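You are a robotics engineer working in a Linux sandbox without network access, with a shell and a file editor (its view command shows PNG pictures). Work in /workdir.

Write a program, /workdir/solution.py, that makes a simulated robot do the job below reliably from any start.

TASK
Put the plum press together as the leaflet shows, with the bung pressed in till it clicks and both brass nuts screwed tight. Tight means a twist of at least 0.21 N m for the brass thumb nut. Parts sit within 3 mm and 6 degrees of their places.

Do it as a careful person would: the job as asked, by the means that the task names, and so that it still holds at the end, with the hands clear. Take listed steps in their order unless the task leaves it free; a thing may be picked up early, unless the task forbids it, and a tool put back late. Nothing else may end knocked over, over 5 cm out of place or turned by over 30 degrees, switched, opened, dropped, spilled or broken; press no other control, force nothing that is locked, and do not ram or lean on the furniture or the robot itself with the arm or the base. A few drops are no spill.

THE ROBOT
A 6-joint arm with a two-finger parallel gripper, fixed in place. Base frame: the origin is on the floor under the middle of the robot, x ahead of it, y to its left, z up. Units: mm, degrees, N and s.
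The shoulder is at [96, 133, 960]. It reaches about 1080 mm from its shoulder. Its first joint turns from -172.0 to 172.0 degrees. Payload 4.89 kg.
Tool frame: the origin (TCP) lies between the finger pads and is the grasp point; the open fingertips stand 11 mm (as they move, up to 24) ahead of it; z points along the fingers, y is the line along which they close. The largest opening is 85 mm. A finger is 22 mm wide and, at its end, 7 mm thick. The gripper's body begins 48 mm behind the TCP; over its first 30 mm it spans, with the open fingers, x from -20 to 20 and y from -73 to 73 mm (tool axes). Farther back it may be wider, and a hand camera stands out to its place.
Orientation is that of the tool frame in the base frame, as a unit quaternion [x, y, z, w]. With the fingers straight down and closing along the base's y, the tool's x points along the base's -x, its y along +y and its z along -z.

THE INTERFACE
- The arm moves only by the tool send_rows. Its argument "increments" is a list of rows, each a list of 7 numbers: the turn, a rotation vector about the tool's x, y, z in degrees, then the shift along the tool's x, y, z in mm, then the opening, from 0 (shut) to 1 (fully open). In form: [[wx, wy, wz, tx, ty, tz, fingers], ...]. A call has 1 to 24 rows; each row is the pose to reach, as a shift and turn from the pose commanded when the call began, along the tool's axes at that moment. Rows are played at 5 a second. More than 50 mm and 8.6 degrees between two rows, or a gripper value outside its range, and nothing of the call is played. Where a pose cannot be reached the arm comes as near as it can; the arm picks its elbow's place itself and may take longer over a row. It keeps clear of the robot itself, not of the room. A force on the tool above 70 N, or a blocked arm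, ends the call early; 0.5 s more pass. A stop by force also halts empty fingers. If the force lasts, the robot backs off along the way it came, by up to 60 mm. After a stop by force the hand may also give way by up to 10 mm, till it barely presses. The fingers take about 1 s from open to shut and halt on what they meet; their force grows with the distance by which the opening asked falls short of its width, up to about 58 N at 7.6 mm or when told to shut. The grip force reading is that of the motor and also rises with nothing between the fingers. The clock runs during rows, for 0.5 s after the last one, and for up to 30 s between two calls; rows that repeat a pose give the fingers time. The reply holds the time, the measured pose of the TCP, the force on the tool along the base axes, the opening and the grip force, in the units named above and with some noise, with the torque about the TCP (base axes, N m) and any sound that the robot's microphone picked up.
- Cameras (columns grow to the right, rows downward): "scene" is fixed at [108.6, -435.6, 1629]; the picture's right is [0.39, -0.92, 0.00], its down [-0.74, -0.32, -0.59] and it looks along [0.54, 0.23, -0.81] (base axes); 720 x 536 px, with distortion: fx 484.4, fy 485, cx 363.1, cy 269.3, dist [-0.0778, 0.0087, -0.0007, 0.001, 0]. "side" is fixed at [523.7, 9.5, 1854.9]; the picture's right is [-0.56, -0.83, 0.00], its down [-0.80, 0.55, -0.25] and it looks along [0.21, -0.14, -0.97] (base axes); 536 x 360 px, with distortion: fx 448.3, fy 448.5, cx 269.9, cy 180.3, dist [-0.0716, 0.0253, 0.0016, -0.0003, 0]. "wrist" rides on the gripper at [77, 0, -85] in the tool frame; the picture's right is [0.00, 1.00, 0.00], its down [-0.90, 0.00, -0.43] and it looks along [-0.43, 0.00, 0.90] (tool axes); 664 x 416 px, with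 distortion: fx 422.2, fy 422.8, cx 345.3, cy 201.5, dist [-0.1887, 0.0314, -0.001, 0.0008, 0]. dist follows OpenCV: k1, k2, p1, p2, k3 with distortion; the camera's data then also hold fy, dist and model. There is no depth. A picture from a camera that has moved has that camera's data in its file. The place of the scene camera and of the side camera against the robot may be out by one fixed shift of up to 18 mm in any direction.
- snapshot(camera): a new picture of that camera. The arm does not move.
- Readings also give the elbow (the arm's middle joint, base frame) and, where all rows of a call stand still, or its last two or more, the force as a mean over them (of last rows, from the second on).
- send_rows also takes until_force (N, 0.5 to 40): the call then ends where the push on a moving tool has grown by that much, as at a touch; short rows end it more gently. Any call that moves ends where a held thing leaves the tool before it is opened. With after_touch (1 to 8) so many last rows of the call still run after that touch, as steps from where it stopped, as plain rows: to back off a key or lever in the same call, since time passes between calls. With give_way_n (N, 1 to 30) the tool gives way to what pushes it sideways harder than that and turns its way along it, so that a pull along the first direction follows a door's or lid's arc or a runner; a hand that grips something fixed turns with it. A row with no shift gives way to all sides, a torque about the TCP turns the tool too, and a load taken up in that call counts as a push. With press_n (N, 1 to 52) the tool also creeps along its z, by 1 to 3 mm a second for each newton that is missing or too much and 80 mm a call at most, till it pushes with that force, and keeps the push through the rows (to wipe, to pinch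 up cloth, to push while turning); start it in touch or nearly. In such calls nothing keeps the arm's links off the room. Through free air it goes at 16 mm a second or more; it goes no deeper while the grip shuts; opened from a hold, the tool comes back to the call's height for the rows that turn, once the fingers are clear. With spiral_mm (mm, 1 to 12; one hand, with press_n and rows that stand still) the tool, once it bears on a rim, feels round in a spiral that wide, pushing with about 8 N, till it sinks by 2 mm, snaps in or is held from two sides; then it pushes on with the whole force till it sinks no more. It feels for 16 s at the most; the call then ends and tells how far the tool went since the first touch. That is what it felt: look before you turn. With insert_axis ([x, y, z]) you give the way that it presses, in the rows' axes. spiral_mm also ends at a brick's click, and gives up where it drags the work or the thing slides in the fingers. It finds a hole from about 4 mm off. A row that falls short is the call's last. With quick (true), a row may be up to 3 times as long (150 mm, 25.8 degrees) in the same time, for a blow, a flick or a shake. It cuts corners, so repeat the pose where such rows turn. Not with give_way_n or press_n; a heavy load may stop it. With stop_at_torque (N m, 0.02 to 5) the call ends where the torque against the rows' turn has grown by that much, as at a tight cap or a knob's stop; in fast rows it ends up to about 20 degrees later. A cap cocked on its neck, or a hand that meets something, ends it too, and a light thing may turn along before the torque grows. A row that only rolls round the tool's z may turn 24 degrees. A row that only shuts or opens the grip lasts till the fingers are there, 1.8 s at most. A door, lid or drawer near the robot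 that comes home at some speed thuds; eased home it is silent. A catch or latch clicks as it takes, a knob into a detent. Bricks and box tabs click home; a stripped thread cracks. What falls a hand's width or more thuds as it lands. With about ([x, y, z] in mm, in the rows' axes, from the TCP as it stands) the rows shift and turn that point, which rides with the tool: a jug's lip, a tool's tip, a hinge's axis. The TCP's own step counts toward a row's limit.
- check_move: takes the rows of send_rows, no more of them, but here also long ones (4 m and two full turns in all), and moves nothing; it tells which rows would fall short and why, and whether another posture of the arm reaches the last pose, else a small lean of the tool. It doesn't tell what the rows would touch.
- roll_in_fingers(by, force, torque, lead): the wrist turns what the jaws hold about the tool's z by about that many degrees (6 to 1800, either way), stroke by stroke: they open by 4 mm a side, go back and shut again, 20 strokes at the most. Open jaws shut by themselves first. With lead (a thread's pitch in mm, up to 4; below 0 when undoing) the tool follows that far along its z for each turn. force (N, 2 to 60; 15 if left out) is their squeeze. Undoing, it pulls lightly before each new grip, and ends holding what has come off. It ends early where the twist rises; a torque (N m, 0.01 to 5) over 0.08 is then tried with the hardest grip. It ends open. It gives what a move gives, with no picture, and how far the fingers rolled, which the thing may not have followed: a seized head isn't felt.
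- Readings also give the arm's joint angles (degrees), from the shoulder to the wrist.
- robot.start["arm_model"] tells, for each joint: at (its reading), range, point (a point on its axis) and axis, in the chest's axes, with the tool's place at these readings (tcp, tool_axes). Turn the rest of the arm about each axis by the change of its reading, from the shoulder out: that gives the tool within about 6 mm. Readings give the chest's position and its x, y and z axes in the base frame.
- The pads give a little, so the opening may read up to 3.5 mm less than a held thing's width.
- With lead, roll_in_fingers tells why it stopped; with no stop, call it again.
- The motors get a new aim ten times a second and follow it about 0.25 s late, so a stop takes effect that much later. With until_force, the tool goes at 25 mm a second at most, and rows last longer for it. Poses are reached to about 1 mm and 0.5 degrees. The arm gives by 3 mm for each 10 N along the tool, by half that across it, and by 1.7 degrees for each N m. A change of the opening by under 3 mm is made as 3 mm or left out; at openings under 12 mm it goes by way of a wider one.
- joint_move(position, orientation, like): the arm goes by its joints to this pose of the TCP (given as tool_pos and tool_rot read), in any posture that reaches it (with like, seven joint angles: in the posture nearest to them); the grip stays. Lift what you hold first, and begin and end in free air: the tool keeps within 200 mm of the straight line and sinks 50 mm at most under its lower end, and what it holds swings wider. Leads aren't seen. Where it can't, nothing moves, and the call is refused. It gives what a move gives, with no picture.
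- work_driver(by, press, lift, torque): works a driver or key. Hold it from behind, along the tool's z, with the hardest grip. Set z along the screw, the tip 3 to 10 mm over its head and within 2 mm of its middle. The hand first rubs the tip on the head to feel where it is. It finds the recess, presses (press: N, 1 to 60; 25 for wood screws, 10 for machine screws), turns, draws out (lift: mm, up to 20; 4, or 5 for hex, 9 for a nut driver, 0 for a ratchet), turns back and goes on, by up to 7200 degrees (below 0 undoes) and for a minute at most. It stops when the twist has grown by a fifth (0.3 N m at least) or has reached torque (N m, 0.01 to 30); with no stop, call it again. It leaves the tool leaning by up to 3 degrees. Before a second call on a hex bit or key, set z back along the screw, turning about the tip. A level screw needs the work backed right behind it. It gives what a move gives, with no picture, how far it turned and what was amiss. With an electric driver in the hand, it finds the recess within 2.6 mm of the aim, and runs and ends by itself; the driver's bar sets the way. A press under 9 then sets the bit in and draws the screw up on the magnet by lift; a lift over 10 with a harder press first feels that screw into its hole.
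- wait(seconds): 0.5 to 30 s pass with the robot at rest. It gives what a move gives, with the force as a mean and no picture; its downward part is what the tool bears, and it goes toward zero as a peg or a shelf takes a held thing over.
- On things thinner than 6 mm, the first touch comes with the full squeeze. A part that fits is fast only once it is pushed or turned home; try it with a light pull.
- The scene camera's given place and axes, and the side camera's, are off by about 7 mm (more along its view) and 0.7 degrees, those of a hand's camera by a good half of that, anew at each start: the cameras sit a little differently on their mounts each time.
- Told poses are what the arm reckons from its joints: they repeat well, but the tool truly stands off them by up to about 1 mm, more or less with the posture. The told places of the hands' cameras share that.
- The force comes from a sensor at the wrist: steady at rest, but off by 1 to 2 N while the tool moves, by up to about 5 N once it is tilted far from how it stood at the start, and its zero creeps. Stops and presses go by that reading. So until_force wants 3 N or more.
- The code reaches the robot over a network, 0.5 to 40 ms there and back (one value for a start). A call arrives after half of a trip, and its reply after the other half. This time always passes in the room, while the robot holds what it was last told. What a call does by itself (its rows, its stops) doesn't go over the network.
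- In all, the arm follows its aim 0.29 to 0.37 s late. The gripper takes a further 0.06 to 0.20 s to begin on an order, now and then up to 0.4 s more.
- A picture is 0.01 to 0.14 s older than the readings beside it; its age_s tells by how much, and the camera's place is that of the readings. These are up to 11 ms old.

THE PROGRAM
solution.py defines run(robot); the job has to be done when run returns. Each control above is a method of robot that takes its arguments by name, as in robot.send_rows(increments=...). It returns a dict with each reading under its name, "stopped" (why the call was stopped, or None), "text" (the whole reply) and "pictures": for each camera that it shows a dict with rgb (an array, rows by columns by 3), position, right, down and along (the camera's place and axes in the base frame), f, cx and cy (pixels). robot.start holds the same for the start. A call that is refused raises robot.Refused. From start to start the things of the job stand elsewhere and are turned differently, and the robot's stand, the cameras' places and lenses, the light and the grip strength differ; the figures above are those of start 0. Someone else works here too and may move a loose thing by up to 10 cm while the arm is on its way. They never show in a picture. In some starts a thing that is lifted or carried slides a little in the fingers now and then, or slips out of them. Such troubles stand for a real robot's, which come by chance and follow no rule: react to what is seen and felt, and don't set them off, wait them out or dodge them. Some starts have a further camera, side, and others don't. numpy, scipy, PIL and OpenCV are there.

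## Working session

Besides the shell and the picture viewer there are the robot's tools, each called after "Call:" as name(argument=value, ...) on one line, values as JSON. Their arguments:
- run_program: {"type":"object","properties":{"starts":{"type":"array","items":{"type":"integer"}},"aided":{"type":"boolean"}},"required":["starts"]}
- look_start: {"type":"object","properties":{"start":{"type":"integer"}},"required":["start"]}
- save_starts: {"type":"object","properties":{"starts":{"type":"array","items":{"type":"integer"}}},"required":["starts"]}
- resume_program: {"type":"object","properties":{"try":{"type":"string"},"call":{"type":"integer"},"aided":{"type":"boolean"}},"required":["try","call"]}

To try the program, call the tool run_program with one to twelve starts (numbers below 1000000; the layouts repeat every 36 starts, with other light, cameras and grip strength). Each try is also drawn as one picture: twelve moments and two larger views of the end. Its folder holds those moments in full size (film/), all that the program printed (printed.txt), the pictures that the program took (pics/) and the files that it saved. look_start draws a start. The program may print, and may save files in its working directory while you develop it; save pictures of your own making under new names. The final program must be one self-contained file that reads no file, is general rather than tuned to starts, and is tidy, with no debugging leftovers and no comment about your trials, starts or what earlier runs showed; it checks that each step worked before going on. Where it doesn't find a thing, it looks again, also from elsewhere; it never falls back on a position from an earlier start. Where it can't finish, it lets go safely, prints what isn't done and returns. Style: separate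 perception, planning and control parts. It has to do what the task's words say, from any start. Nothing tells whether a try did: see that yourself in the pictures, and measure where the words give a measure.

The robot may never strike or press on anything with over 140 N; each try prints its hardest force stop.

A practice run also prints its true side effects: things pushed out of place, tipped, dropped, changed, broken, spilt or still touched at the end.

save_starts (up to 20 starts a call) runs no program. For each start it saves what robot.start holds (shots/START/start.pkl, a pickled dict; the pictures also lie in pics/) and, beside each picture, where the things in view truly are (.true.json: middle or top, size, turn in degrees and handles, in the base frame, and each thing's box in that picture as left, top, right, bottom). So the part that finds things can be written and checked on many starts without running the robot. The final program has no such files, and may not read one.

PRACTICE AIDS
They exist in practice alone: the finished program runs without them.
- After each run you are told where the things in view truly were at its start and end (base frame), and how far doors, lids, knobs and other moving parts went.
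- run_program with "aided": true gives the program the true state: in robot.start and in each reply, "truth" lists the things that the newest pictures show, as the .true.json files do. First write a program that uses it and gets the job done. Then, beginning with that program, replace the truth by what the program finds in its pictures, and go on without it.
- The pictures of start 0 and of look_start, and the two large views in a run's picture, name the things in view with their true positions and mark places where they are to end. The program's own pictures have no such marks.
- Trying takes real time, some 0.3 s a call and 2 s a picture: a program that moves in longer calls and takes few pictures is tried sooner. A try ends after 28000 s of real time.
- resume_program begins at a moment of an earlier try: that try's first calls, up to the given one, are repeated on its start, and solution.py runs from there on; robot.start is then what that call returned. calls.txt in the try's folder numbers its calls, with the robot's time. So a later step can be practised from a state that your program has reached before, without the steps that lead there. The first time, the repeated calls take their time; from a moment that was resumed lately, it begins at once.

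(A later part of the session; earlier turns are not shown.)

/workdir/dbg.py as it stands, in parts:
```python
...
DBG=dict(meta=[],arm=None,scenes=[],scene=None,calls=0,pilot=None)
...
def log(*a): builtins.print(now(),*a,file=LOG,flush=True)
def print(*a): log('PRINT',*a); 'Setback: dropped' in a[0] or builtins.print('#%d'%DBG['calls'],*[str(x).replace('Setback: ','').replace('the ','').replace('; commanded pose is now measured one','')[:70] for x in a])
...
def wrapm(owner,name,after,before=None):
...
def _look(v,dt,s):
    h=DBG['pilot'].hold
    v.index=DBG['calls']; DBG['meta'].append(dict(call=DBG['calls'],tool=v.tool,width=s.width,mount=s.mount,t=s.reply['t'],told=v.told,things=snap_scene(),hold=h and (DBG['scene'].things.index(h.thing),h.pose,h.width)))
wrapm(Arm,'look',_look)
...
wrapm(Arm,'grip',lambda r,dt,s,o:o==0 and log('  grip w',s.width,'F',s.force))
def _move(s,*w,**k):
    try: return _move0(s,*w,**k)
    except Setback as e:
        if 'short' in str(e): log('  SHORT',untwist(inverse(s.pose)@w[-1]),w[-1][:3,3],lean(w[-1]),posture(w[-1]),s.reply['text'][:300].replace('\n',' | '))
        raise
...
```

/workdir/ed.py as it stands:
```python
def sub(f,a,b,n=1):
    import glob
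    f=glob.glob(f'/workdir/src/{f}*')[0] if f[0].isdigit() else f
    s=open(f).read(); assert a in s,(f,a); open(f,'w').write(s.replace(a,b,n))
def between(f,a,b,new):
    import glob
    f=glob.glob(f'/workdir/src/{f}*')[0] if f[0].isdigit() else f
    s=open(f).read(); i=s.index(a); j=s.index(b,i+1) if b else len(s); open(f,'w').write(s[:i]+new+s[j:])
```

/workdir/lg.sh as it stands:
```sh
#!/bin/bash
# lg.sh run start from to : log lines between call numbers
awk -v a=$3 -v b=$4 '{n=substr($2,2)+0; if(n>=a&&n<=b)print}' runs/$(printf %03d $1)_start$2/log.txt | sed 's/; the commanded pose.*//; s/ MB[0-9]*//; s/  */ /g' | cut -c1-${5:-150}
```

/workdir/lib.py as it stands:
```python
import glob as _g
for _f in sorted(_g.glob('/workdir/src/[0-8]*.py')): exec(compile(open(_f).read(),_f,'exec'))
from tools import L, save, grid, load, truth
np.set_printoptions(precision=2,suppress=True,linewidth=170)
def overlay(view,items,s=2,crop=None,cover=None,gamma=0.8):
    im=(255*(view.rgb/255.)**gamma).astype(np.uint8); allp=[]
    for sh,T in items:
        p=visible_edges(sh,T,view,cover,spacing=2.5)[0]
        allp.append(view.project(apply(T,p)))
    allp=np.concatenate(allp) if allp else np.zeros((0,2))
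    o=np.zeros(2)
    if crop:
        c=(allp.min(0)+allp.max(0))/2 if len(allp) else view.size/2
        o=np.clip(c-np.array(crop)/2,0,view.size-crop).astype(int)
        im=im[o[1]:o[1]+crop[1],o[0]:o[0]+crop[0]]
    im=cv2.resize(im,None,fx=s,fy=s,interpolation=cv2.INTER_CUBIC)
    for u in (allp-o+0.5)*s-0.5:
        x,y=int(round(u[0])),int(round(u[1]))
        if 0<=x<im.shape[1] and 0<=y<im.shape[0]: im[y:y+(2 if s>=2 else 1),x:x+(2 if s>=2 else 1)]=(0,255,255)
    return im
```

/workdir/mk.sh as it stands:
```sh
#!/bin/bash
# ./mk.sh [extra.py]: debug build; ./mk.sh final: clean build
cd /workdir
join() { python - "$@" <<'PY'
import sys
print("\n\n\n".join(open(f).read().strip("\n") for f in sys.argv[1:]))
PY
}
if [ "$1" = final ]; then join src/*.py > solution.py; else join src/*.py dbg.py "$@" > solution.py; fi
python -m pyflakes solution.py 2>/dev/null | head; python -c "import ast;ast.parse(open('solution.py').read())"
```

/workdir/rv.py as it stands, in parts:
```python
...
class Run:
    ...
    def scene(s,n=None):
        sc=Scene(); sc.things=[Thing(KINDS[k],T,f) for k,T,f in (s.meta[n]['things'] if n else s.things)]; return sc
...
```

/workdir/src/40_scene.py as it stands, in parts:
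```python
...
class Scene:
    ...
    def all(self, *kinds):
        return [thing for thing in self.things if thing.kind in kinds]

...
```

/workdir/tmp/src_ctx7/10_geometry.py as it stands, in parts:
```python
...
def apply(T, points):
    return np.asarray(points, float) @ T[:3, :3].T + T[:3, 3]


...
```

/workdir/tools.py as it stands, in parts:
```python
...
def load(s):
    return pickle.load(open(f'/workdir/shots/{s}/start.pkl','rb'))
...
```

```bash
cd /workdir; export OMP_NUM_THREADS=1; ./lg.sh 24 18 420 100000 150 | grep -a "cand stave\|PLAN\|DRAG\|PRINT\|touch" | cut -d' ' -f3- | cut -c1-120 | awk '{print}' | sed -n '1,60p' | sed -E 's/\) \(.*//' 
```

```text
#426 PLAN stave [ 876. -254. 786.] t0 final [ 713. -411. 800.] w8 lean 0/0 acc 0.0/0.0 1s
#434 PRINT DROP stave [ 821. -307. 925.] r111
#434 PRINT Setback: dropped.
#441 cand stave v 437,439,441 (0.06 n130 801.1 -381.2 754.1 y163 t86
#449 cand stave v 443,445,447,449 (0.61 n142 689.1 -394.1 757.6 y125 t0
#455 cand stave v 451,453,455 (0.15 n210 787.6 -418.4 770.0 y125 t12
#461 cand stave v 457,459,461 (0.34 n279 785.1 -234.6 761.5 y47 t90
#467 PLAN stave [ 816. -264. 761.] t90 final [ 765. -393. 800.] w8 lean 51/48 acc 0.0/0.0 2s
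PRINT Setback: the fingers missed the stave.
cand stave v 479,481,483 (0.30 n284 790.3 -239.2 761.8 y47 t90
cand stave v 485,487,489,491 (0.56 n128 768.1 -149.9 743.3 y46 t0
cand stave v 493,495,497 (0.16 n169 790.3 -422.0 753.0 y47 t0
cand stave v 499,502,504 (0.57 n158 767.6 -150.1 743.0 y-134 t0
cand stave v 506,508,510 (0.29 n119 861.3 -266.3 746.8 y137 t90
PLAN stave none 1s
DRAG stave [ 891. -236. 747.] (array([18., 18., 0.]), 0) 2s
cand stave v 517,519,522 (0.29 n167 860.9 -266.1 746.8 y136 t90
cand stave v 524,526,528,530 (0.51 n123 803.4 -185.4 743.0 y-133 t1
cand stave v 532,534,536 (0.58 n169 804.2 -184.7 743.2 y-134 t0
cand stave v 538,540,542 (0.32 n250 922.9 -206.8 774.7 y116 t90
PLAN stave [ 894. -238. 774.] t90 final [ 765. -393. 800.] w8 lean 36/54 acc 0.1/0.0 4s
PRINT Setback: the fingers missed the stave.
cand stave v 553,555,557 (0.31 n285 929.4 -209.9 773.4 y136 t90
cand stave v 559,561,563,565 (0.52 n118 840.2 -219.1 742.9 y-135 t1
cand stave v 567,569,571 (0.32 n199 860.5 -295.3 759.1 y136 t90
PLAN stave none 6s
DRAG stave [ 890. -265. 759.] (array([ 18., -18., 0.]), 0) 0s
cand stave v 578,580,582 (0.21 n296 928.7 -240.4 771.6 y-44 t90
cand stave v 584,586,588,590 (0.59 n124 805.3 -110.3 743.1 y-135 t1
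cand stave v 592,594,596 (0.65 n152 806.5 -110.7 743.0 y47 t0
cand stave v 598,600,602 (0.12 n195 758.0 -452.8 740.3 y46 t1
cand stave v 604,606,608 (0.23 n246 912.4 -212.2 762.9 y-44 t90
cand stave v 610,612,614,616 (0.48 n193 573.3 -412.9 763.9 y-74 t90
cand stave v 618,620,622 (0.45 n282 573.8 -410.7 758.7 y-74 t90
PLAN stave [ 533. -422. 759.] t90 final [ 765. -393. 800.] w8 lean 55/66 acc 1.0/0.0 4s
PRINT Setback: the fingers missed the stave.
cand stave v 634,636,638 (0.37 n237 581.3 -410.5 760.0 y-74 t90
PLAN stave [ 540. -422. 760.] t90 final [ 774. -365. 800.] w8 lean 51/48 acc 0.0/0.0 3s
PRINT Setback: the fingers missed the stave.
cand stave v 649,651,653 (0.45 n286 585.1 -407.4 758.8 y-74 t90
PLAN stave [ 544. -419. 759.] t90 final [ 765. -393. 800.] w8 lean 55/66 acc 1.2/0.0 7s
PRINT Setback: the fingers missed the stave.
cand stave v 665,667,669 (0.36 n282 596.1 -405.8 761.5 y-75 t90
PLAN stave [ 555. -417. 762.] t90 final [ 774. -365. 800.] w8 lean 56/42 acc 0.0/0.0 2s
PRINT Setback: the fingers missed the stave.
cand stave v 680,682,684 (0.41 n287 587.8 -407.3 759.6 y-74 t90
PLAN stave [ 547. -419. 760.] t90 final [ 765. -393. 800.] w8 lean 55/54 acc 0.5/0.0 2s
PRINT Setback: the fingers missed the stave.
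cand stave v 697,699,701 (0.31 n282 595.7 -408.4 764.5 y-71 t91
cand stave v 703,705,707,709 (0.11 n181 638.1 -561.4 805.7 y-73 t90
cand stave v 711,713,715,717 (0.58 n88 731.4 -115.3 743.0 y-134 t1
cand stave v 719,721,723 (0.34 n260 736.8 -189.5 763.2 y46 t90
PLAN stave [ 767. -219. 763.] t90 final [ 765. -393. 800.] w8 lean 52/48 acc 0.1/0.0 2s
PRINT Setback: the fingers missed the stave.
cand stave v 735,737,739 (0.32 n269 732.9 -184.3 762.0 y47 t91
cand stave v 741,743,745,747 (0.59 n105 805.5 -111.1 743.2 y47 t0
cand stave v 749,751,753 (0.56 n162 806.2 -110.5 743.2 y-135 t0
cand stave v 755,757,759 (0.17 n297 654.8 -332.4 863.3 y138 t87
cand stave v 761,763,765 (0.34 n172 778.6 -442.2 781.1 y-134 t0
cand stave v 767,769,771,773 (0.60 n87 731.6 -115.5 743.2 y-135 t0
```

```bash
cd /workdir; python - <<'EOF'
import json,glob
f=sorted(glob.glob('shots/0/**/*scene*.true.json',recursive=True))[0]
d=json.load(open(f)); print(type(d)); 
L=d if isinstance(d,list) else d[list(d)[0]]
for x in L[:3]: print(str(x)[:400])
print([x.get('name') for x in L])
EOF
```

```text
<class 'dict'>Traceback (most recent call last):
  File "<stdin>", line 5, in <module>
TypeError: 'float' object is not subscriptable
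```

```bash
cd /workdir; grep -n -A8 "def truth" tools.py; python - <<'EOF'
import json,glob
f=sorted(glob.glob('shots/0/**/*scene*.true.json',recursive=True))[0]
d=json.load(open(f)); print(list(d))
for k,v in d.items():
    if isinstance(v,list) and v and isinstance(v[0],dict): print(k,str(v[1])[:400],[x.get('name') for x in v])
EOF
```

```text
4:def truth(s):
5-    out=[]
6-    import glob
7-    for f in sorted(glob.glob(f'/workdir/shots/{s}/pics/*.true.json')):
8-        for t in json.load(open(f))['things']:
9-            if not any(o['name']==t['name'] and o['centre']==t['centre'] for o in out): out.append(t)
10-    return out
11-def save(p,rgb): cv2.imwrite(p,cv2.cvtColor(np.ascontiguousarray(rgb),cv2.COLOR_RGB2BGR))
12-def grid(ims,n):
['time_s', 'things']
things {'name': 'press stave', 'centre': [812.0, 33.0, 786.0], 'size': [22.0, 8.0, 85.0], 'yaw': -130.0, 'tilt': 0, 'foot_top_z': [744.0, 829.0], 'box': [299, 183, 309, 212]} ['plum press pan', 'press stave', 'press stave', 'press stave', 'press stave', 'press stave', 'press stave', 'press stave', 'press stave', 'press stave', 'press stave', 'press hoop', 'press piston', 'press yoke', 'press handle', 'brass thumb nut']
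```

```bash
cd /workdir; cat > tmp/e1.py <<'EOF'
import sys; sys.path.insert(0,'/workdir')
from ed import *
sub('dbg.py',"    v.index=DBG['calls']; DBG['meta'].append(dict(","    v.index=DBG['calls']; DBG['meta'].append(dict(truth=s.reply.get('truth'),")
sub('dbg.py',"def _move(s,*w,**k):","""def _confirm(r,dt,s,kind,guess,*a):
    T=[t for m in DBG['meta'][-3:] for t in (m['truth'] or []) if kind.name==t['name'].split()[-1]]
    known=[t.middle for t in s.scene.all(kind) if t is not r]
    T=[t for t in T if all(np.linalg.norm(np.array(t['centre'])-k)>10 for k in known)]
    p=r.middle if r else apply(guess,kind.shape.middle); t=min(T,key=lambda t:np.linalg.norm(t['centre']-p),default=None); d=np.linalg.norm(t['centre']-p) if t else 999
    if DBG['meta'][-1]['truth'] is not None:
        log('CONFIRM',kind.name,bool(r),'d%.0f'%d,t and (t['centre'],t['tilt']),'PHANTOM' if r and d>7 else 'MISSED' if not r and d<60 else '')
wrapm(Surveyor,'confirm',_confirm)
def _move(s,*w,**k):""")
sub('dbg.py','SALT=1','SALT=2')
EOF
python tmp/e1.py; ./mk.sh
```

```text
(no output)
```

Call:
run_program(starts=[20,21,22,25,26,32,12,18], aided=true)

```text
start 20: the program ran to its end; ended at 1839 s after 860 calls; force stops 0; side effects: none; picture: runs/028_start20/film.png
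truly, at the start (base frame, mm): plum press pan middle [734.0, -336.0, 823.0], turned 44.0 degrees; press stave middle [797.0, -30.0, 786.0], turned -134.0 degrees; press stave middle [759.0, -70.0, 786.0], turned -134.0 degrees; press stave middle [834.0, -65.0, 786.0], turned -134.0 degrees; press stave middle [796.0, -104.0, 786.0], turned -134.0 degrees; press stave middle [870.0, -99.0, 786.0], turned -134.0 degrees; press stave middle [832.0, -139.0, 786.0], turned -134.0 degrees; press stave middle [906.0, -134.0, 786.0], turned -134.0 degrees; press stave middle [868.0, -174.0, 786.0], turned -134.0 degrees; press stave middle [942.0, -168.0, 786.0], turned -134.0 degrees; press stave middle [904.0, -208.0, 786.0], turned -134.0 degrees; press hoop middle [1017.0, -98.0, 764.0], turned 61.0 degrees; press piston middle [911.0, 73.0, 797.0], turned 88.0 degrees; press yoke middle [544.0, -502.0, 812.0], turned -135.0 degrees; press handle middle [484.0, -470.0, 764.0], turned -135.0 degrees; brass thumb nut middle [416.0, -343.0, 748.0], turned -170.0 degrees
truly, at the end (base frame, mm): plum press pan middle [734.0, -336.0, 823.0], turned 44.0 degrees; press stave middle [765.0, -303.0, 800.0], turned 115.0 degrees; press stave middle [744.0, -282.0, 800.0], turned -28.0 degrees; press stave middle [768.0, -332.0, 800.0], turned 80.0 degrees; press stave middle [689.0, -290.0, 800.0], turned -137.0 degrees; press stave middle [728.0, -370.0, 800.0], turned -172.0 degrees; press stave middle [754.0, -357.0, 800.0], turned -137.0 degrees; press stave middle [715.0, -277.0, 800.0], turned 8.0 degrees; press stave middle [700.0, -365.0, 800.0], turned 151.0 degrees; press stave middle [679.0, -343.0, 800.0], turned 115.0 degrees; press stave middle [676.0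, -314.0, 800.0], turned 79.0 degrees; press hoop middle [722.0, -324.0, 837.0], turned 3.0 degrees; press piston middle [722.0, -325.0, 799.0], turned 57.0 degrees; press yoke middle [723.0, -323.0, 903.0], turned -136.0 degrees; press handle middle [722.0, -323.0, 947.0], turned 44.0 degrees; brass thumb nut middle [657.0, -385.0, 899.0], turned 139.0 degrees
#112 DROP bung [ 760. -398.  939.] r83
#250 DROP stave [ 756. -296.  977.] r44
#312 DROP stave [ 832. -390.  912.] r125
#447 DROP stave [ 796. -105.  927.] r231
#519 DROP stave [ 870. -100.  852.] r268
#576 DROP stave [759. -70. 927.] r256
#754 nut has slipped out.
END 1839.3 #860 CPU 532 MB313 fitted 17

start 21: the program ran to its end; ended at 1405 s after 665 calls; force stops 1, the hardest at 70 N; side effects: none; picture: runs/028_start21/film.png
truly, at the start (base frame, mm): plum press pan middle [751.0, -204.0, 823.0], turned -31.0 degrees; press stave middle [797.0, 120.0, 786.0], turned -135.0 degrees; press stave middle [758.0, 82.0, 786.0], turned -135.0 degrees; press stave middle [833.0, 85.0, 786.0], turned -135.0 degrees; press stave middle [793.0, 46.0, 786.0], turned -135.0 degrees; press stave middle [868.0, 49.0, 786.0], turned -135.0 degrees; press stave middle [829.0, 11.0, 786.0], turned -135.0 degrees; press stave middle [903.0, 14.0, 786.0], turned -135.0 degrees; press stave middle [864.0, -25.0, 786.0], turned -135.0 degrees; press stave middle [938.0, -22.0, 786.0], turned -135.0 degrees; press stave middle [899.0, -61.0, 786.0], turned -135.0 degrees; press hoop middle [1044.0, 88.0, 762.0], turned -69.0 degrees; press piston middle [904.0, 139.0, 797.0], turned 126.0 degrees; press yoke middle [545.0, -360.0, 812.0], turned -135.0 degrees; press handle middle [492.0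, -307.0, 764.0], turned -135.0 degrees; brass thumb nut middle [580.0, -127.0, 748.0], turned 122.0 degrees
truly, at the end (base frame, mm): plum press pan middle [751.0, -204.0, 823.0], turned -32.0 degrees; press stave middle [803.0, -171.0, 800.0], turned 112.0 degrees; press stave middle [757.0, -142.0, 800.0], turned -176.0 degrees; press stave middle [806.0, -200.0, 800.0], turned 77.0 degrees; press stave middle [784.0, -148.0, 800.0], turned 149.0 degrees; press stave middle [791.0, -225.0, 800.0], turned -140.0 degrees; press stave middle [730.0, -153.0, 800.0], turned -140.0 degrees; press stave middle [717.0, -207.0, 800.0], turned 112.0 degrees; press stave middle [714.0, -178.0, 800.0], turned 77.0 degrees; press stave middle [736.0, -229.0, 800.0], turned 149.0 degrees; press stave middle [764.0, -236.0, 800.0], turned -176.0 degrees; press hoop middle [760.0, -190.0, 838.0], turned -138.0 degrees; press piston middle [760.0, -189.0, 799.0], turned 116.0 degrees; press yoke middle [760.0, -189.0, 903.0], turned -31.0 degrees; press handle middle [760.0, -189.0, 947.0], turned -32.0 degrees; brass thumb nut middle [684.0, -141.0, 899.0], turned 108.0 degrees
#256 arm was stopped: stopped in row 12: held thing left tool.
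#330 DROP piston [814. -66. 926.] r134
#566 DROP handle [ 716. -208.  986.] r48
#582 arm was stopped: stopped in row 5: held thing left tool.
#610 there is no clear way.
END 1404.7 #665 CPU 370 MB313 fitted 17

start 22: the program ran to its end; ended at 1212 s after 603 calls; force stops 0; side effects: none; picture: runs/028_start22/film.png
truly, at the start (base frame, mm): plum press pan middle [712.0, -387.0, 823.0], turned 41.0 degrees; press stave middle [810.0, -78.0, 786.0], turned -139.0 degrees; press stave middle [769.0, -114.0, 786.0], turned -139.0 degrees; press stave middle [843.0, -115.0, 786.0], turned -139.0 degrees; press stave middle [802.0, -151.0, 786.0], turned -139.0 degrees; press stave middle [876.0, -153.0, 786.0], turned -139.0 degrees; press stave middle [835.0, -189.0, 786.0], turned -139.0 degrees; press stave middle [909.0, -191.0, 786.0], turned -139.0 degrees; press stave middle [868.0, -227.0, 786.0], turned -139.0 degrees; press stave middle [942.0, -228.0, 786.0], turned -139.0 degrees; press stave middle [900.0, -265.0, 786.0], turned -139.0 degrees; press hoop middle [1058.0, -130.0, 761.0], turned 109.0 degrees; press piston middle [910.0, -70.0, 797.0], turned 114.0 degrees; press yoke middle [545.0, -573.0, 812.0], turned -135.0 degrees; press handle middle [492.0, -520.0, 764.0], turned -135.0 degrees; brass thumb nut middle [572.0, -269.0, 748.0], turned 158.0 degrees
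truly, at the end (base frame, mm): plum press pan middle [713.0, -387.0, 823.0], turned 41.0 degrees; press stave middle [696.0, -326.0, 800.0], turned -174.0 degrees; press stave middle [724.0, -333.0, 800.0], turned 150.0 degrees; press stave middle [746.0, -383.0, 800.0], turned 78.0 degrees; press stave middle [744.0, -355.0, 800.0], turned 113.0 degrees; press stave middle [731.0, -408.0, 800.0], turned -139.0 degrees; press stave middle [669.0, -338.0, 800.0], turned -139.0 degrees; press stave middle [677.0, -413.0, 800.0], turned 149.0 degrees; press stave middle [705.0, -420.0, 800.0], turned -175.0 degrees; press stave middle [657.0, -392.0, 800.0], turned 113.0 degrees; press stave middle [655.0, -362.0, 800.0], turned 78.0 degrees; press hoop middle [701.0, -373.0, 837.0], turned 48.0 degrees; press piston middle [701.0, -373.0, 799.0], turned 103.0 degrees; press yoke middle [701.0, -373.0, 903.0], turned -139.0 degrees; press handle middle [702.0, -373.0, 947.0], turned 41.0 degrees; brass thumb nut middle [633.0, -433.0, 899.0], turned 132.0 degrees
#281 DROP stave [ 712. -291.  925.] r83
END 1211.9 #603 CPU 276 MB337 fitted 17

start 25: the program ran to its end; ended at 1661 s after 782 calls; force stops 0; side effects: none; picture: runs/028_start25/film.png
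truly, at the start (base frame, mm): plum press pan middle [687.0, -252.0, 823.0], turned -57.0 degrees; press stave middle [787.0, 9.0, 786.0], turned -135.0 degrees; press stave middle [748.0, -30.0, 786.0], turned -135.0 degrees; press stave middle [823.0, -26.0, 786.0], turned -135.0 degrees; press stave middle [784.0, -65.0, 786.0], turned -135.0 degrees; press stave middle [858.0, -61.0, 786.0], turned -135.0 degrees; press stave middle [819.0, -100.0, 786.0], turned -135.0 degrees; press stave middle [894.0, -96.0, 786.0], turned -135.0 degrees; press stave middle [855.0, -135.0, 786.0], turned -135.0 degrees; press stave middle [929.0, -131.0, 786.0], turned -135.0 degrees; press stave middle [890.0, -170.0, 786.0], turned -135.0 degrees; press hoop middle [1033.0, 16.0, 764.0], turned 78.0 degrees; press piston middle [912.0, 108.0, 797.0], turned 165.0 degrees; press yoke middle [504.0, -462.0, 812.0], turned -135.0 degrees; press handle middle [451.0, -409.0, 764.0], turned -135.0 degrees; brass thumb nut middle [489.0, -289.0, 764.0], turned -21.0 degrees
truly, at the end (base frame, mm): plum press pan middle [687.0, -251.0, 823.0], turned -56.0 degrees; press stave middle [749.0, -243.0, 800.0], turned 88.0 degrees; press stave middle [718.0, -197.0, 800.0], turned 160.0 degrees; press stave middle [739.0, -269.0, 800.0], turned -128.0 degrees; press stave middle [741.0, -215.0, 800.0], turned 122.0 degrees; press stave middle [689.0, -195.0, 800.0], turned -164.0 degrees; press stave middle [665.0, -212.0, 800.0], turned -127.0 degrees; press stave middle [685.0, -285.0, 800.0], turned 160.0 degrees; press stave middle [715.0, -286.0, 800.0], turned -164.0 degrees; press stave middle [663.0, -267.0, 800.0], turned 125.0 degrees; press stave middle [655.0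, -239.0, 800.0], turned 88.0 degrees; press hoop middle [702.0, -242.0, 837.0], turned 21.0 degrees; press piston middle [702.0, -241.0, 799.0], turned 139.0 degrees; press yoke middle [702.0, -241.0, 903.0], turned -57.0 degrees; press handle middle [702.0, -241.0, 947.0], turned -56.0 degrees; brass thumb nut middle [752.0, -316.0, 899.0], turned -81.0 degrees
#173 DROP stave [ 729. -162.  925.] r84
#273 DROP stave [ 720. -172.  925.] r72
#327 stave does not go down to its place.
#409 DROP hoop [ 825. -152.  864.] r151
#564 DROP nut [ 534. -259.  883.] r169
#600 DROP nut [ 523. -375.  829.] r224
#648 nut has slid in fingers, or pan has moved.
#730 DROP handle [ 549. -344.  986.] r185
END 1661.3 #782 CPU 418 MB314 fitted 17

start 26: the program ran to its end; ended at 906 s after 481 calls; force stops 0; side effects: none; picture: runs/028_start26/film.png
truly, at the start (base frame, mm): plum press pan middle [749.0, -239.0, 823.0], turned -43.0 degrees; press stave middle [892.0, -26.0, 786.0], turned -140.0 degrees; press stave middle [850.0, -61.0, 786.0], turned -140.0 degrees; press stave middle [924.0, -65.0, 786.0], turned -140.0 degrees; press stave middle [881.0, -100.0, 786.0], turned -140.0 degrees; press stave middle [956.0, -103.0, 786.0], turned -140.0 degrees; press stave middle [913.0, -138.0, 786.0], turned -140.0 degrees; press stave middle [988.0, -142.0, 786.0], turned -140.0 degrees; press stave middle [945.0, -177.0, 786.0], turned -140.0 degrees; press stave middle [1020.0, -180.0, 786.0], turned -140.0 degrees; press stave middle [977.0, -215.0, 786.0], turned -140.0 degrees; press hoop middle [1105.0, -112.0, 764.0], turned 11.0 degrees; press piston middle [951.0, 46.0, 797.0], turned 168.0 degrees; press yoke middle [617.0, -531.0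, 812.0], turned -138.0 degrees; press handle middle [567.0, -476.0, 764.0], turned -138.0 degrees; brass thumb nut middle [522.0, -307.0, 748.0], turned -114.0 degrees
truly, at the end (base frame, mm): plum press pan middle [749.0, -239.0, 823.0], turned -43.0 degrees; press stave middle [808.0, -218.0, 800.0], turned 101.0 degrees; press stave middle [794.0, -192.0, 800.0], turned 137.0 degrees; press stave middle [804.0, -246.0, 800.0], turned 65.0 degrees; press stave middle [767.0, -180.0, 800.0], turned 173.0 degrees; press stave middle [784.0, -268.0, 800.0], turned -151.0 degrees; press stave middle [739.0, -185.0, 800.0], turned -152.0 degrees; press stave middle [756.0, -273.0, 800.0], turned 173.0 degrees; press stave middle [719.0, -206.0, 800.0], turned -115.0 degrees; press stave middle [715.0, -235.0, 800.0], turned -79.0 degrees; press stave middle [730.0, -261.0, 800.0], turned 137.0 degrees; press hoop middle [762.0, -226.0, 837.0], turned 35.0 degrees; press piston middle [762.0, -227.0, 799.0], turned 163.0 degrees; press yoke middle [761.0, -227.0, 903.0], turned -43.0 degrees; press handle middle [762.0, -227.0, 947.0], turned -43.0 degrees; brass thumb nut middle [696.0, -165.0, 899.0], turned -115.0 degrees
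#226 DROP stave [ 808. -217.  926.] r47
END  905.6 #481 CPU 131 MB313 fitted 17

start 32: the program ran to its end; ended at 1982 s after 678 calls; force stops 0; side effects: none; picture: runs/028_start32/film.png
truly, at the start (base frame, mm): plum press pan middle [675.0, -303.0, 823.0], turned -146.0 degrees; press stave middle [811.0, -100.0, 786.0], turned -135.0 degrees; press stave middle [772.0, -139.0, 786.0], turned -135.0 degrees; press stave middle [846.0, -135.0, 786.0], turned -135.0 degrees; press stave middle [808.0, -174.0, 786.0], turned -135.0 degrees; press stave middle [882.0, -170.0, 786.0], turned -135.0 degrees; press stave middle [843.0, -209.0, 786.0], turned -135.0 degrees; press stave middle [918.0, -205.0, 786.0], turned -135.0 degrees; press stave middle [879.0, -244.0, 786.0], turned -135.0 degrees; press stave middle [953.0, -240.0, 786.0], turned -135.0 degrees; press stave middle [915.0, -279.0, 786.0], turned -135.0 degrees; press hoop middle [1046.0, -94.0, 764.0], turned 177.0 degrees; press piston middle [898.0, -3.0, 797.0], turned -162.0 degrees; press yoke middle [545.0, -573.0, 812.0], turned -135.0 degrees; press handle middle [535.0, -455.0, 764.0], turned -131.0 degrees; brass thumb nut middle [441.0, -505.0, 764.0], turned -160.0 degrees
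truly, at the end (base frame, mm): plum press pan middle [675.0, -303.0, 823.0], turned -146.0 degrees; press stave middle [732.0, -304.0, 801.0], turned 106.0 degrees; press stave middle [729.0, -334.0, 800.0], turned 71.0 degrees; press stave middle [691.0, -331.0, 792.0], turned 127.0 degrees; press stave middle [686.0, -270.0, 800.0], turned -2.0 degrees; press stave middle [711.0, -356.0, 800.0], turned -146.0 degrees; press stave middle [659.0, -279.0, 800.0], turned -146.0 degrees; press stave middle [653.0, -356.0, 801.0], turned -38.0 degrees; press stave middle [683.0, -367.0, 801.0], turned 178.0 degrees; press stave middle [639.0, -331.0, 800.0], turned 106.0 degrees; press stave middle [641.0, -301.0, 800.0], turned 70.0 degrees; press hoop middle [1046.0, -94.0, 764.0], turned 177.0 degrees; press piston middle [898.0, -3.0, 797.0], turned -162.0 degrees; press yoke middle [545.0, -573.0, 812.0], turned -135.0 degrees; press handle middle [535.0, -455.0, 764.0], turned -131.0 degrees; brass thumb nut middle [441.0, -505.0, 764.0], turned -160.0 degrees
#204 DROP stave [ 734. -324.  975.] r50
#227 DROP stave [ 767. -254.  975.] r104
#336 stave has slid in fingers, or pan has moved.
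#362 stave has slid in fingers, or pan has moved.
#478 stave does not go down to its place.
#518 there is no way to move stave.
#538 there is no way to move stave.
#580 there is no way to move stave.
#599 there is no way to move stave.
#605 there is no way to move stave.
#611 there is no way to move stave.
#617 there is no way to move stave.
#647 there is no way to move stave.
#665 there is no way to move stave.
#671 there is no way to move stave.
#677 Stopped: work makes no headway. Not done: stave, hoop, piston, yoke, n
END 1981.7 #678 CPU 932 MB311 fitted 10

start 12: the program ran to its end; ended at 1235 s after 625 calls; force stops 0; side effects: none; picture: runs/028_start12/film.png
truly, at the start (base frame, mm): plum press pan middle [599.0, -131.0, 823.0], turned -131.0 degrees; press stave middle [749.0, 49.0, 786.0], turned -135.0 degrees; press stave middle [710.0, 10.0, 786.0], turned -135.0 degrees; press stave middle [784.0, 13.0, 786.0], turned -135.0 degrees; press stave middle [745.0, -26.0, 786.0], turned -135.0 degrees; press stave middle [820.0, -22.0, 786.0], turned -135.0 degrees; press stave middle [781.0, -61.0, 786.0], turned -135.0 degrees; press stave middle [855.0, -57.0, 786.0], turned -135.0 degrees; press stave middle [816.0, -96.0, 786.0], turned -135.0 degrees; press stave middle [890.0, -93.0, 786.0], turned -135.0 degrees; press stave middle [851.0, -132.0, 786.0], turned -135.0 degrees; press hoop middle [960.0, 42.0, 764.0], turned 122.0 degrees; press piston middle [788.0, 117.0, 797.0], turned 169.0 degrees; press yoke middle [478.0, -415.0, 812.0], turned -135.0 degrees; press handle middle [425.0, -362.0, 764.0], turned -135.0 degrees; brass thumb nut middle [436.0, -191.0, 748.0], turned 17.0 degrees
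truly, at the end (base frame, mm): plum press pan middle [599.0, -131.0, 823.0], turned -132.0 degrees; press stave middle [660.0, -147.0, 800.0], turned 85.0 degrees; press stave middle [653.0, -119.0, 800.0], turned 121.0 degrees; press stave middle [648.0, -174.0, 800.0], turned -131.0 degrees; press stave middle [631.0, -100.0, 800.0], turned -23.0 degrees; press stave middle [623.0, -189.0, 800.0], turned -167.0 degrees; press stave middle [602.0, -97.0, 800.0], turned -167.0 degrees; press stave middle [594.0, -186.0, 800.0], turned 157.0 degrees; press stave middle [578.0, -111.0, 800.0], turned -131.0 degrees; press stave middle [572.0, -167.0, 800.0], turned 121.0 degrees; press stave middle [566.0, -138.0, 800.0], turned 85.0 degrees; press hoop middle [613.0, -143.0, 837.0], turned 68.0 degrees; press piston middle [613.0, -143.0, 799.0], turned 142.0 degrees; press yoke middle [613.0, -143.0, 903.0], turned -132.0 degrees; press handle middle [614.0, -143.0, 947.0], turned 49.0 degrees; brass thumb nut middle [673.0, -76.0, 899.0], turned 90.0 degrees
#73 DROP bung [540. -77. 813.] r98
#259 DROP stave [727. -45. 975.] r150
#304 stave has slipped out.
#361 DROP hoop [766. -57. 948.] r175
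#434 DROP nut [ 436. -189.  829.] r183
END 1235.2 #625 CPU 232 MB313 fitted 17

start 18: the program ran to its end; ended at 1236 s after 628 calls; force stops 0; side effects: none; picture: runs/028_start18/film.png
truly, at the start (base frame, mm): plum press pan middle [724.0, -358.0, 823.0], turned 136.0 degrees; press stave middle [771.0, -76.0, 786.0], turned -134.0 degrees; press stave middle [732.0, -115.0, 786.0], turned -134.0 degrees; press stave middle [807.0, -110.0, 786.0], turned -134.0 degrees; press stave middle [768.0, -150.0, 786.0], turned -134.0 degrees; press stave middle [843.0, -145.0, 786.0], turned -134.0 degrees; press stave middle [804.0, -185.0, 786.0], turned -134.0 degrees; press stave middle [878.0, -180.0, 786.0], turned -134.0 degrees; press stave middle [840.0, -220.0, 786.0], turned -134.0 degrees; press stave middle [914.0, -215.0, 786.0], turned -134.0 degrees; press stave middle [876.0, -254.0, 786.0], turned -134.0 degrees; press hoop middle [980.0, -146.0, 764.0], turned 141.0 degrees; press piston middle [855.0, 28.0, 797.0], turned 179.0 degrees; press yoke middle [544.0, -612.0, 812.0], turned -164.0 degrees; press handle middle [505.0, -539.0, 764.0], turned 26.0 degrees; brass thumb nut middle [520.0, -258.0, 748.0], turned 168.0 degrees
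truly, at the end (base frame, mm): plum press pan middle [723.0, -358.0, 823.0], turned 135.0 degrees; press stave middle [689.0, -329.0, 800.0], turned -153.0 degrees; press stave middle [718.0, -324.0, 800.0], turned 171.0 degrees; press stave middle [757.0, -363.0, 800.0], turned 99.0 degrees; press stave middle [743.0, -337.0, 800.0], turned 135.0 degrees; press stave middle [668.0, -349.0, 800.0], turned 63.0 degrees; press stave middle [753.0, -392.0, 800.0], turned 63.0 degrees; press stave middle [703.0, -417.0, 800.0], turned 170.0 degrees; press stave middle [732.0, -412.0, 800.0], turned -153.0 degrees; press stave middle [677.0, -404.0, 800.0], turned 135.0 degrees; press stave middle [664.0, -378.0, 800.0], turned 99.0 degrees; press hoop middle [710.0, -371.0, 837.0], turned 174.0 degrees; press piston middle [710.0, -371.0, 799.0], turned 179.0 degrees; press yoke middle [711.0, -371.0, 903.0], turned 135.0 degrees; press handle middle [711.0, -371.0, 947.0], turned -45.0 degrees; brass thumb nut middle [774.0, -434.0, 899.0], turned 138.0 degrees
#298 DROP stave [770. -76. 859.] r301
#363 stave does not go down to its place.
#365 stave has slid in fingers, or pan has moved.
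END 1236.4 #628 CPU 174 MB357 fitted 17
```

```bash
cd /workdir; grep -a "PHANTOM\|MISSED\|SHORT\|Traceback" runs/028*/log.txt | sed 's/runs.028_//; s/.log.txt: *[0-9.]* / /' | cut -c1-200 | head -20; ./lg.sh 28 21 566 625 190 | cut -d' ' -f2- | grep -av "cand\|check\| pan v"
```

```text
start12 #58 CONFIRM nut True d999 None PHANTOM
start12 #64 CONFIRM bung True d999 None PHANTOM
start12 #80 CONFIRM bung True d999 None PHANTOM
start18 #52 CONFIRM nut True d220 ([520.0, -258.0, 748.0], 0) PHANTOM
start18 #70 CONFIRM bung True d999 None PHANTOM
start18 #107 CONFIRM bung True d999 None PHANTOM
start20 #52 CONFIRM nut True d157 ([416.0, -343.0, 748.0], 0) PHANTOM
start20 #64 CONFIRM bung True d999 None PHANTOM
start20 #102 CONFIRM bung True d999 None PHANTOM
start20 #135 CONFIRM bung True d999 None PHANTOM
start20 #166 CONFIRM bung True d999 None PHANTOM
start20 #291 CONFIRM stave True d8 ([831.0, -390.0, 744.0], 90) PHANTOM
start21 #58 CONFIRM nut True d999 None PHANTOM
start21 #64 CONFIRM bung True d999 None PHANTOM
start21 #87 CONFIRM bung True d999 None PHANTOM
start22 #41 CONFIRM piston False d30 ([898.0, -98.0, 797.0], 0) MISSED
start22 #53 CONFIRM nut True d249 ([572.0, -269.0, 748.0], 0) PHANTOM
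start22 #65 CONFIRM bung True d999 None PHANTOM
start22 #110 CONFIRM bung True d999 None PHANTOM
start25 #53 CONFIRM nut True d133 ([489.0, -289.0, 764.0], 0) PHANTOM
#566 grip w 0.0 F [-0.9 -0.1 -0.9]
#566 PRINT DROP handle [ 716. -208. 986.] r48
#566 PRINT Setback: dropped.
#574 CONFIRM handle True d1 ([711.0, -209.0, 854.0], 0) 
#574 PLAN handle [ 711. -209. 853.] t2 rest [858. -17. 770.] w15 lean 28/14 acc 0.0/0.0 4s
#580 grip w 15.6 F [-0.1 -0.3 -0.6]
#582 ! stopped in row 5: the held thing left the tool
#582 PRINT Setback: the arm was stopped: stopped in row 5: the held thing left the tool
#589 CONFIRM handle False d94 ([746.0, -281.0, 766.0], 95) 
#603 CONFIRM handle True d1 ([746.0, -281.0, 766.0], 95) 
#609 PLAN handle [ 746. -281. 765.] t96 rest [ 536. -301. 770.] w15 lean 19/31 acc 0.0/0.3 4s
#610 PRINT Setback: there is no clear way.
#617 CONFIRM handle True d1 ([746.0, -281.0, 766.0], 95) 
#617 PLAN handle [ 745. -281. 766.] t97 rest [ 536. -301. 770.] w16 lean 19/46 acc 0.0/0.2 5s
#623 grip w 16.0 F [ 0.5 -0.5 -0.4]
```

```bash
cd /workdir; ./lg.sh 28 32 325 620 170 | sed 's/^ *[0-9.]* //' | grep -a "PLAN\|DRAG\|PRINT\|CONFIRM\|touch\|press\|held\|grip"
```

```text
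#325 held stave v 325 0.81 n148 [-0.6 -0. 0.6 -0.1 0.7 -0. ] w22.1
#327 touch [ 0.1 0.2 12.6] F [-0.5 1.9 2.1]
#328 touch [ 0.2 0.1 15.9] F [-0.7 2.1 2.4]
#329 ! None ['the tool went since the first touch: [-0.5, 1.4, -0.3]']
#329 press 10 {'rows': 3, 'spiral_mm': 2} [ 895.3 -259.7 838.1] F [-3. 0.1 9.9] w 22.1
#335 held stave v 335 0.82 n148 [-0.7 -0.1 0.2 0. 0.6 -0.2] w22.1
#336 PRINT Setback: the stave has slid in the fingers, or the pan has moved.
#336 PLAN stave [ 914. -279. 809.] t1 rest [ 914. -279. 786.] w22 lean 48/49 acc 0.0/0.0 1s
#338 held stave v 338 0.86 n150 [-0.5 -0. 0.3 -0.1 0.4 -0. ] w22.1
#341 held stave v 341 0.83 n152 [-0.3 -0. 0.3 -0.1 0.4 -0. ] w22.1
#343 touch [ 0.3 0.3 12.8] F [-0.7 2.3 2.1]
#344 touch [ 0. 0.6 15.6] F [-0.8 1.6 2.4]
#345 ! None ['the tool went since the first touch: [1.5, 0.1, -0.2]']
#345 press 10 {'rows': 3, 'spiral_mm': 2} [ 896.2 -259.2 837.2] F [-2.9 2.6 8.9] w 22.1
#351 held stave v 351 0.80 n153 [-0.1 -0. -1. -0.1 2.2 -0.3] w22.1
#353 touch [-0.8 0.3 12.8] F [-0.3 2.1 1.7]
#354 touch [-0.3 0.3 15.6] F [-0.4 1.2 2. ]
#355 ! None ['the tool went since the first touch: [-0.4, 0.9, -0.4]']
#355 press 10 {'rows': 3, 'spiral_mm': 2} [ 894.4 -259.2 835.9] F [-2.9 1.3 8.1] w 22.1
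#361 held stave v 361 0.82 n151 [-0.5 0. -1. -0.1 1.6 -0.2] w22.1
#362 PRINT Setback: the stave has slid in the fingers, or the pan has moved.
#362 PLAN stave [ 914. -278. 808.] t2 rest [ 914. -279. 786.] w22 lean 52/53 acc 0.0/0.0 1s
#364 held stave v 364 0.85 n148 [-0.3 -0. 0.1 -0.1 0.2 -0. ] w22.1
#367 held stave v 367 0.82 n151 [-0.2 -0. 0.1 -0.1 0.4 -0.1] w22.1
#369 touch [ 0.4 -0.1 11. ] F [-0.6 2.2 0.9]
#380 CONFIRM stave True d3 ([912.0, -278.0, 787.0], 4) 
#380 PLAN stave none 8s
#380 DRAG stave [ 687. -319. 775.] None 3s
#380 PLAN stave [ 912. -278. 784.] t4 final [ 686. -270. 800.] w8 lean 4/0 acc 0.0/0.0 1s
#386 grip w 7.9 F [0.4 0.3 0.5]
#389 held stave v 389 0.70 n71 [ 0. 0.1 -0.3 0.1 -0.4 0.2] w7.9
#392 held stave v 392 0.60 n47 [ 0. 0.1 -0.1 0.4 -0.1 0.1] w7.9
#397 PLAN stave none 9s
#397 DRAG stave [ 687. -319. 775.] (array([24., 6., 0.]), 17) 5s
#398 grip w 0.0 F [-0.2 0. 0.1]
#400 touch [0.2 0.1 3.8] F [ 0.1 -0.4 1. ]
#401 press 8.0 [ 702. -313.2 805.6] F [-1.6 1.1 7.5] w 0.0
#402 touch [-7.6 -2.6 3. ] F [-0.1 0.8 2. ]
#412 CONFIRM stave True d2 ([697.0, -318.0, 771.0], 102) 
#412 PLAN stave none 9s
#412 DRAG stave [ 697. -317. 769.] (array([-24., 6., 0.]), 17) 6s
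#413 grip w 0.0 F [-0.3 0.6 0.5]
#424 CONFIRM stave True d3 ([696.0, -317.0, 771.0], 102) 
#424 PLAN stave none 9s
#424 DRAG stave [ 696. -317. 768.] (array([-22., 12., 0.]), 35) 11s
#425 grip w 0.0 F [-0.1 0.5 0.5]
#435 CONFIRM stave True d1 ([696.0, -317.0, 770.0], 102) 
#435 PLAN stave none 9s
#435 DRAG stave [ 695. -317. 769.] (array([-22., 12., 0.]), 35) 10s
#436 grip w 0.0 F [-0.5 0.4 0.3]
#446 CONFIRM stave True d1 ([695.0, -317.0, 770.0], 102) 
#446 PLAN stave none 9s
#446 DRAG stave [ 695. -317. 769.] None 7s
#446 PLAN stave [ 810. -100. 786.] t0 final [ 728. -333. 800.] w8 lean 0/0 acc 0.0/0.0 1s
#453 grip w 7.9 F [0. 0.4 1.5]
#457 held stave v 457 0.50 n72 [ 0.4 0. 0.8 -0.3 -0.8 0.1] w7.9
#460 held stave v 460 0.61 n73 [ 0.3 0.1 -0.1 0.3 1.3 0.4] w7.9
#462 touch [ 0.3 -0.4 24.7] F [0. 0.5 1.8]
#466 held stave v 466 0.65 n70 [-0. 0.1 -0. 0.2 -0.4 0.2] w7.9
#468 touch [ 0.7 -0.9 24.7] F [0.5 0.5 1.7]
#469 ! stopped in row 3: it sank and bears again, or is held from two sides
#469 press 10 {'rows': 3, 'spiral_mm': 3} [ 732.1 -335.3 861.3] F [0.3 0.7 1.5] w 7.9
#473 held stave v 473 0.67 n72 [-0. -0. -0.1 -0. -1.1 -0. ] w7.9
#475 touch [ 0.5 -0.2 24.4] F [ 0.8 -0.2 1.7]
#476 ! stopped in row 3: it sank and bears again, or is held from two sides
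#476 press 10 {'rows': 3, 'spiral_mm': 5} [ 732.1 -334.6 861.4] F [-0.1 0. 1.7] w 7.9
#478 PRINT Setback: the stave does not go down to its place.
#478 PLAN stave [ 728. -334. 822.] t1 final [ 730. -304. 800.] w8 lean 0/1 acc 0.0/0.1 1s
#480 held stave v 480 0.64 n70 [ 0.1 -0. 0. -0.1 -0. -0.2] w7.9
#483 held stave v 483 0.61 n70 [-0. 0. -0. 0.1 0. 0.1] w7.9
#485 touch [0.2 0.1 2.5] F [0.1 0.9 1.2]
#488 PLAN stave none 8s
#488 DRAG stave [ 695. -317. 769.] None 9s
#488 PLAN stave [ 771. -139. 786.] t0 final [ 729. -333. 800.] w8 lean 0/0 acc 0.0/0.0 1s
#493 grip w 7.9 F [-0.1 0.5 1.1]
#497 held stave v 497 0.48 n72 [ 0.5 -0.2 0.8 -0.6 -0.7 -0.4] w7.9
#500 held stave v 500 0.71 n48 [ 0. 0.3 0. 0.4 -0.2 0.8] w7.9
#502 touch [ 0.9 -0.6 24. ] F [-0.1 0.1 2.7]
#506 held stave v 506 0.73 n45 [-0.1 0.1 -0. -0.1 -0. 0.2] w7.9
#508 touch [ 0.6 -0.5 24.4] F [0. 0.4 2.2]
#509 ! stopped in row 3: it sank and bears again, or is held from two sides
#509 press 10 {'rows': 3, 'spiral_mm': 3} [ 731.9 -335.1 861.1] F [-0.1 0.5 1.6] w 7.9
#513 held stave v 513 0.70 n45 [-0.1 0. -0. 0.2 -0.2 0.1] w7.9
#515 touch [-0.2 -0.5 2.9] F [0. 0.5 1.4]
#518 PLAN stave none 9s
#518 DRAG stave [ 695. -317. 769.] None 11s
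#518 PRINT Setback: there is no way to move the stave.
#525 CONFIRM stave True d1 ([693.0, -333.0, 793.0], 64) 
#525 PLAN stave none 13s
#525 DRAG stave [ 693. -332. 792.] (array([ 6., 24., 0.]), 17) 8s
#526 grip w 0.0 F [-0.2 0.8 0.7]
#538 CONFIRM stave True d1 ([692.0, -333.0, 792.0], 65) 
#538 PLAN stave none 10s
#538 DRAG stave [ 691. -333. 792.] None 9s
#538 PRINT Setback: there is no way to move the stave.
#544 CONFIRM stave True d2 ([692.0, -333.0, 792.0], 65) 
#544 PLAN stave none 10s
#544 DRAG stave [ 691. -333. 794.] (array([13., 22., 0.]), 17) 2s
#545 grip w 0.0 F [0.3 1. 0.6]
#556 CONFIRM stave True d3 ([692.0, -333.0, 792.0], 65) 
#556 PLAN stave none 12s
#556 DRAG stave [ 693. -331. 793.] (array([ 0., 25., 0.]), 17) 2s
#557 grip w 0.0 F [0.2 0.9 1. ]
#568 CONFIRM stave True d2 ([692.0, -332.0, 792.0], 65) 
#568 PLAN stave none 10s
#568 DRAG stave [ 693. -331. 793.] (array([ 0., 25., 0.]), 17) 3s
#569 grip w 0.0 F [-0.2 0.4 0.5]
#580 CONFIRM stave True d1 ([692.0, -331.0, 792.0], 66) 
#580 PLAN stave none 11s
#580 DRAG stave [ 692. -331. 791.] None 5s
#580 PRINT Setback: there is no way to move the stave.
#586 CONFIRM stave True d2 ([692.0, -331.0, 792.0], 66) 
#586 PLAN stave none 11s
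#586 DRAG stave [ 692. -331. 790.] (array([ 0., 25., 0.]), 17) 6s
#587 grip w 0.0 F [-0.5 0.3 0.8]
#599 CONFIRM stave True d2 ([692.0, -332.0, 792.0], 66) 
#599 PLAN stave none 12s
#599 DRAG stave [ 692. -331. 790.] None 10s
#599 PRINT Setback: there is no way to move the stave.
#605 CONFIRM stave True d2 ([692.0, -332.0, 792.0], 66) 
#605 PLAN stave none 10s
#605 DRAG stave [ 693. -330. 792.] None 2s
#605 PRINT Setback: there is no way to move the stave.
#611 CONFIRM stave True d2 ([692.0, -332.0, 792.0], 66) 
#611 PLAN stave none 10s
#611 DRAG stave [ 693. -331. 792.] None 2s
#611 PRINT Setback: there is no way to move the stave.
#617 CONFIRM stave True d2 ([692.0, -332.0, 792.0], 66) 
#617 PLAN stave none 11s
#617 DRAG stave [ 693. -331. 791.] None 3s
#617 PRINT Setback: there is no way to move the stave.
```

```bash
cd /workdir; export OMP_NUM_THREADS=1; grep -a "   !" runs/028_start21/log.txt | grep -av "torque\|twist" | cut -c1-160 | head; grep -a "MISSED\|SHORT\|Traceback\|stave.*PHANTOM\|hoop.*PHANTOM\|piston.*PHANTOM\|handle.*PHANTOM" runs/028*/log.txt | sed 's/runs.028_//; s/.log.txt: *[0-9.]* / /' | cut -c1-200 | head -20; grep -a -B3 -A3 "heard: snap" runs/028*/log.txt | grep -a -A1 "snap" | grep -a press | cut -c9-120;  python rv.py 28 32 408 410 -g 2 -k stave -c 400,300 -s 2 -a "(690,-320,790)"
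```

```text
 274.0 #114    ! stopped in row 5: the force on the tool passed its limit at 70 N (the readings are from after the stop); the c ['heard: snap']
 509.4 #256    ! stopped in row 12: the held thing left the tool; the commanded pose is now the measured one ['heard: thud']
 653.5 #329    ! None ['heard: thud']
 841.8 #414    ! stopped in row 3: it sank and bears again, or is held from two sides; the commanded pose is now the measured o ['the tool went since the first 
 856.9 #422    ! stopped in row 3: it sank and bears again, or is held from two sides; the commanded pose is now the measured o ['the tool went since the first 
1134.1 #565    ! None ['heard: thud']
1197.6 #582    ! stopped in row 5: the held thing left the tool; the commanded pose is now the measured one []
start20 #291 CONFIRM stave True d8 ([831.0, -390.0, 744.0], 90) PHANTOM
start22 #41 CONFIRM piston False d30 ([898.0, -98.0, 797.0], 0) MISSED
start32 #234 CONFIRM stave True d167 ([808.0, -198.0, 760.0], 90) PHANTOM
_start12/log.txt- 265.1 #110   press 20  [539.5 -77.3 811.6] F [-3.   1.4 16.5] w 0.0
_start18/log.txt- 307.9 #135   press 45  [ 780.5 -301.1  811.6] F [-6.6  5.5 44.7] w 0.0
_start20/log.txt- 450.7 #193   press 38  [ 790.3 -394.6  811.9] F [-4.7  5.2 37.2] w 0.0
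_start21/log.txt- 275.4 #114   press 38  [ 709.4 -272.7  811.1] F [-1.5  0.9  0.7] w 0.0
_start22/log.txt- 369.6 #137   press 38  [ 766.  -448.   810.4] F [-7.7  5.6 33.5] w 0.0
_start25/log.txt- 224.1 #91   press 38  [ 620.1 -295.4  811.4] F [-5.4  6.3 37.1] w 0.0
_start26/log.txt- 218.8 #91   press 30  [ 694.8 -297.9  811.8] F [-5.8  4.3 23.5] w 0.0
_start32/log.txt- 222.2 #92   press 38  [ 630.6 -236.5  811.2] F [-5.2  3.4 37.8] w 0.0
```

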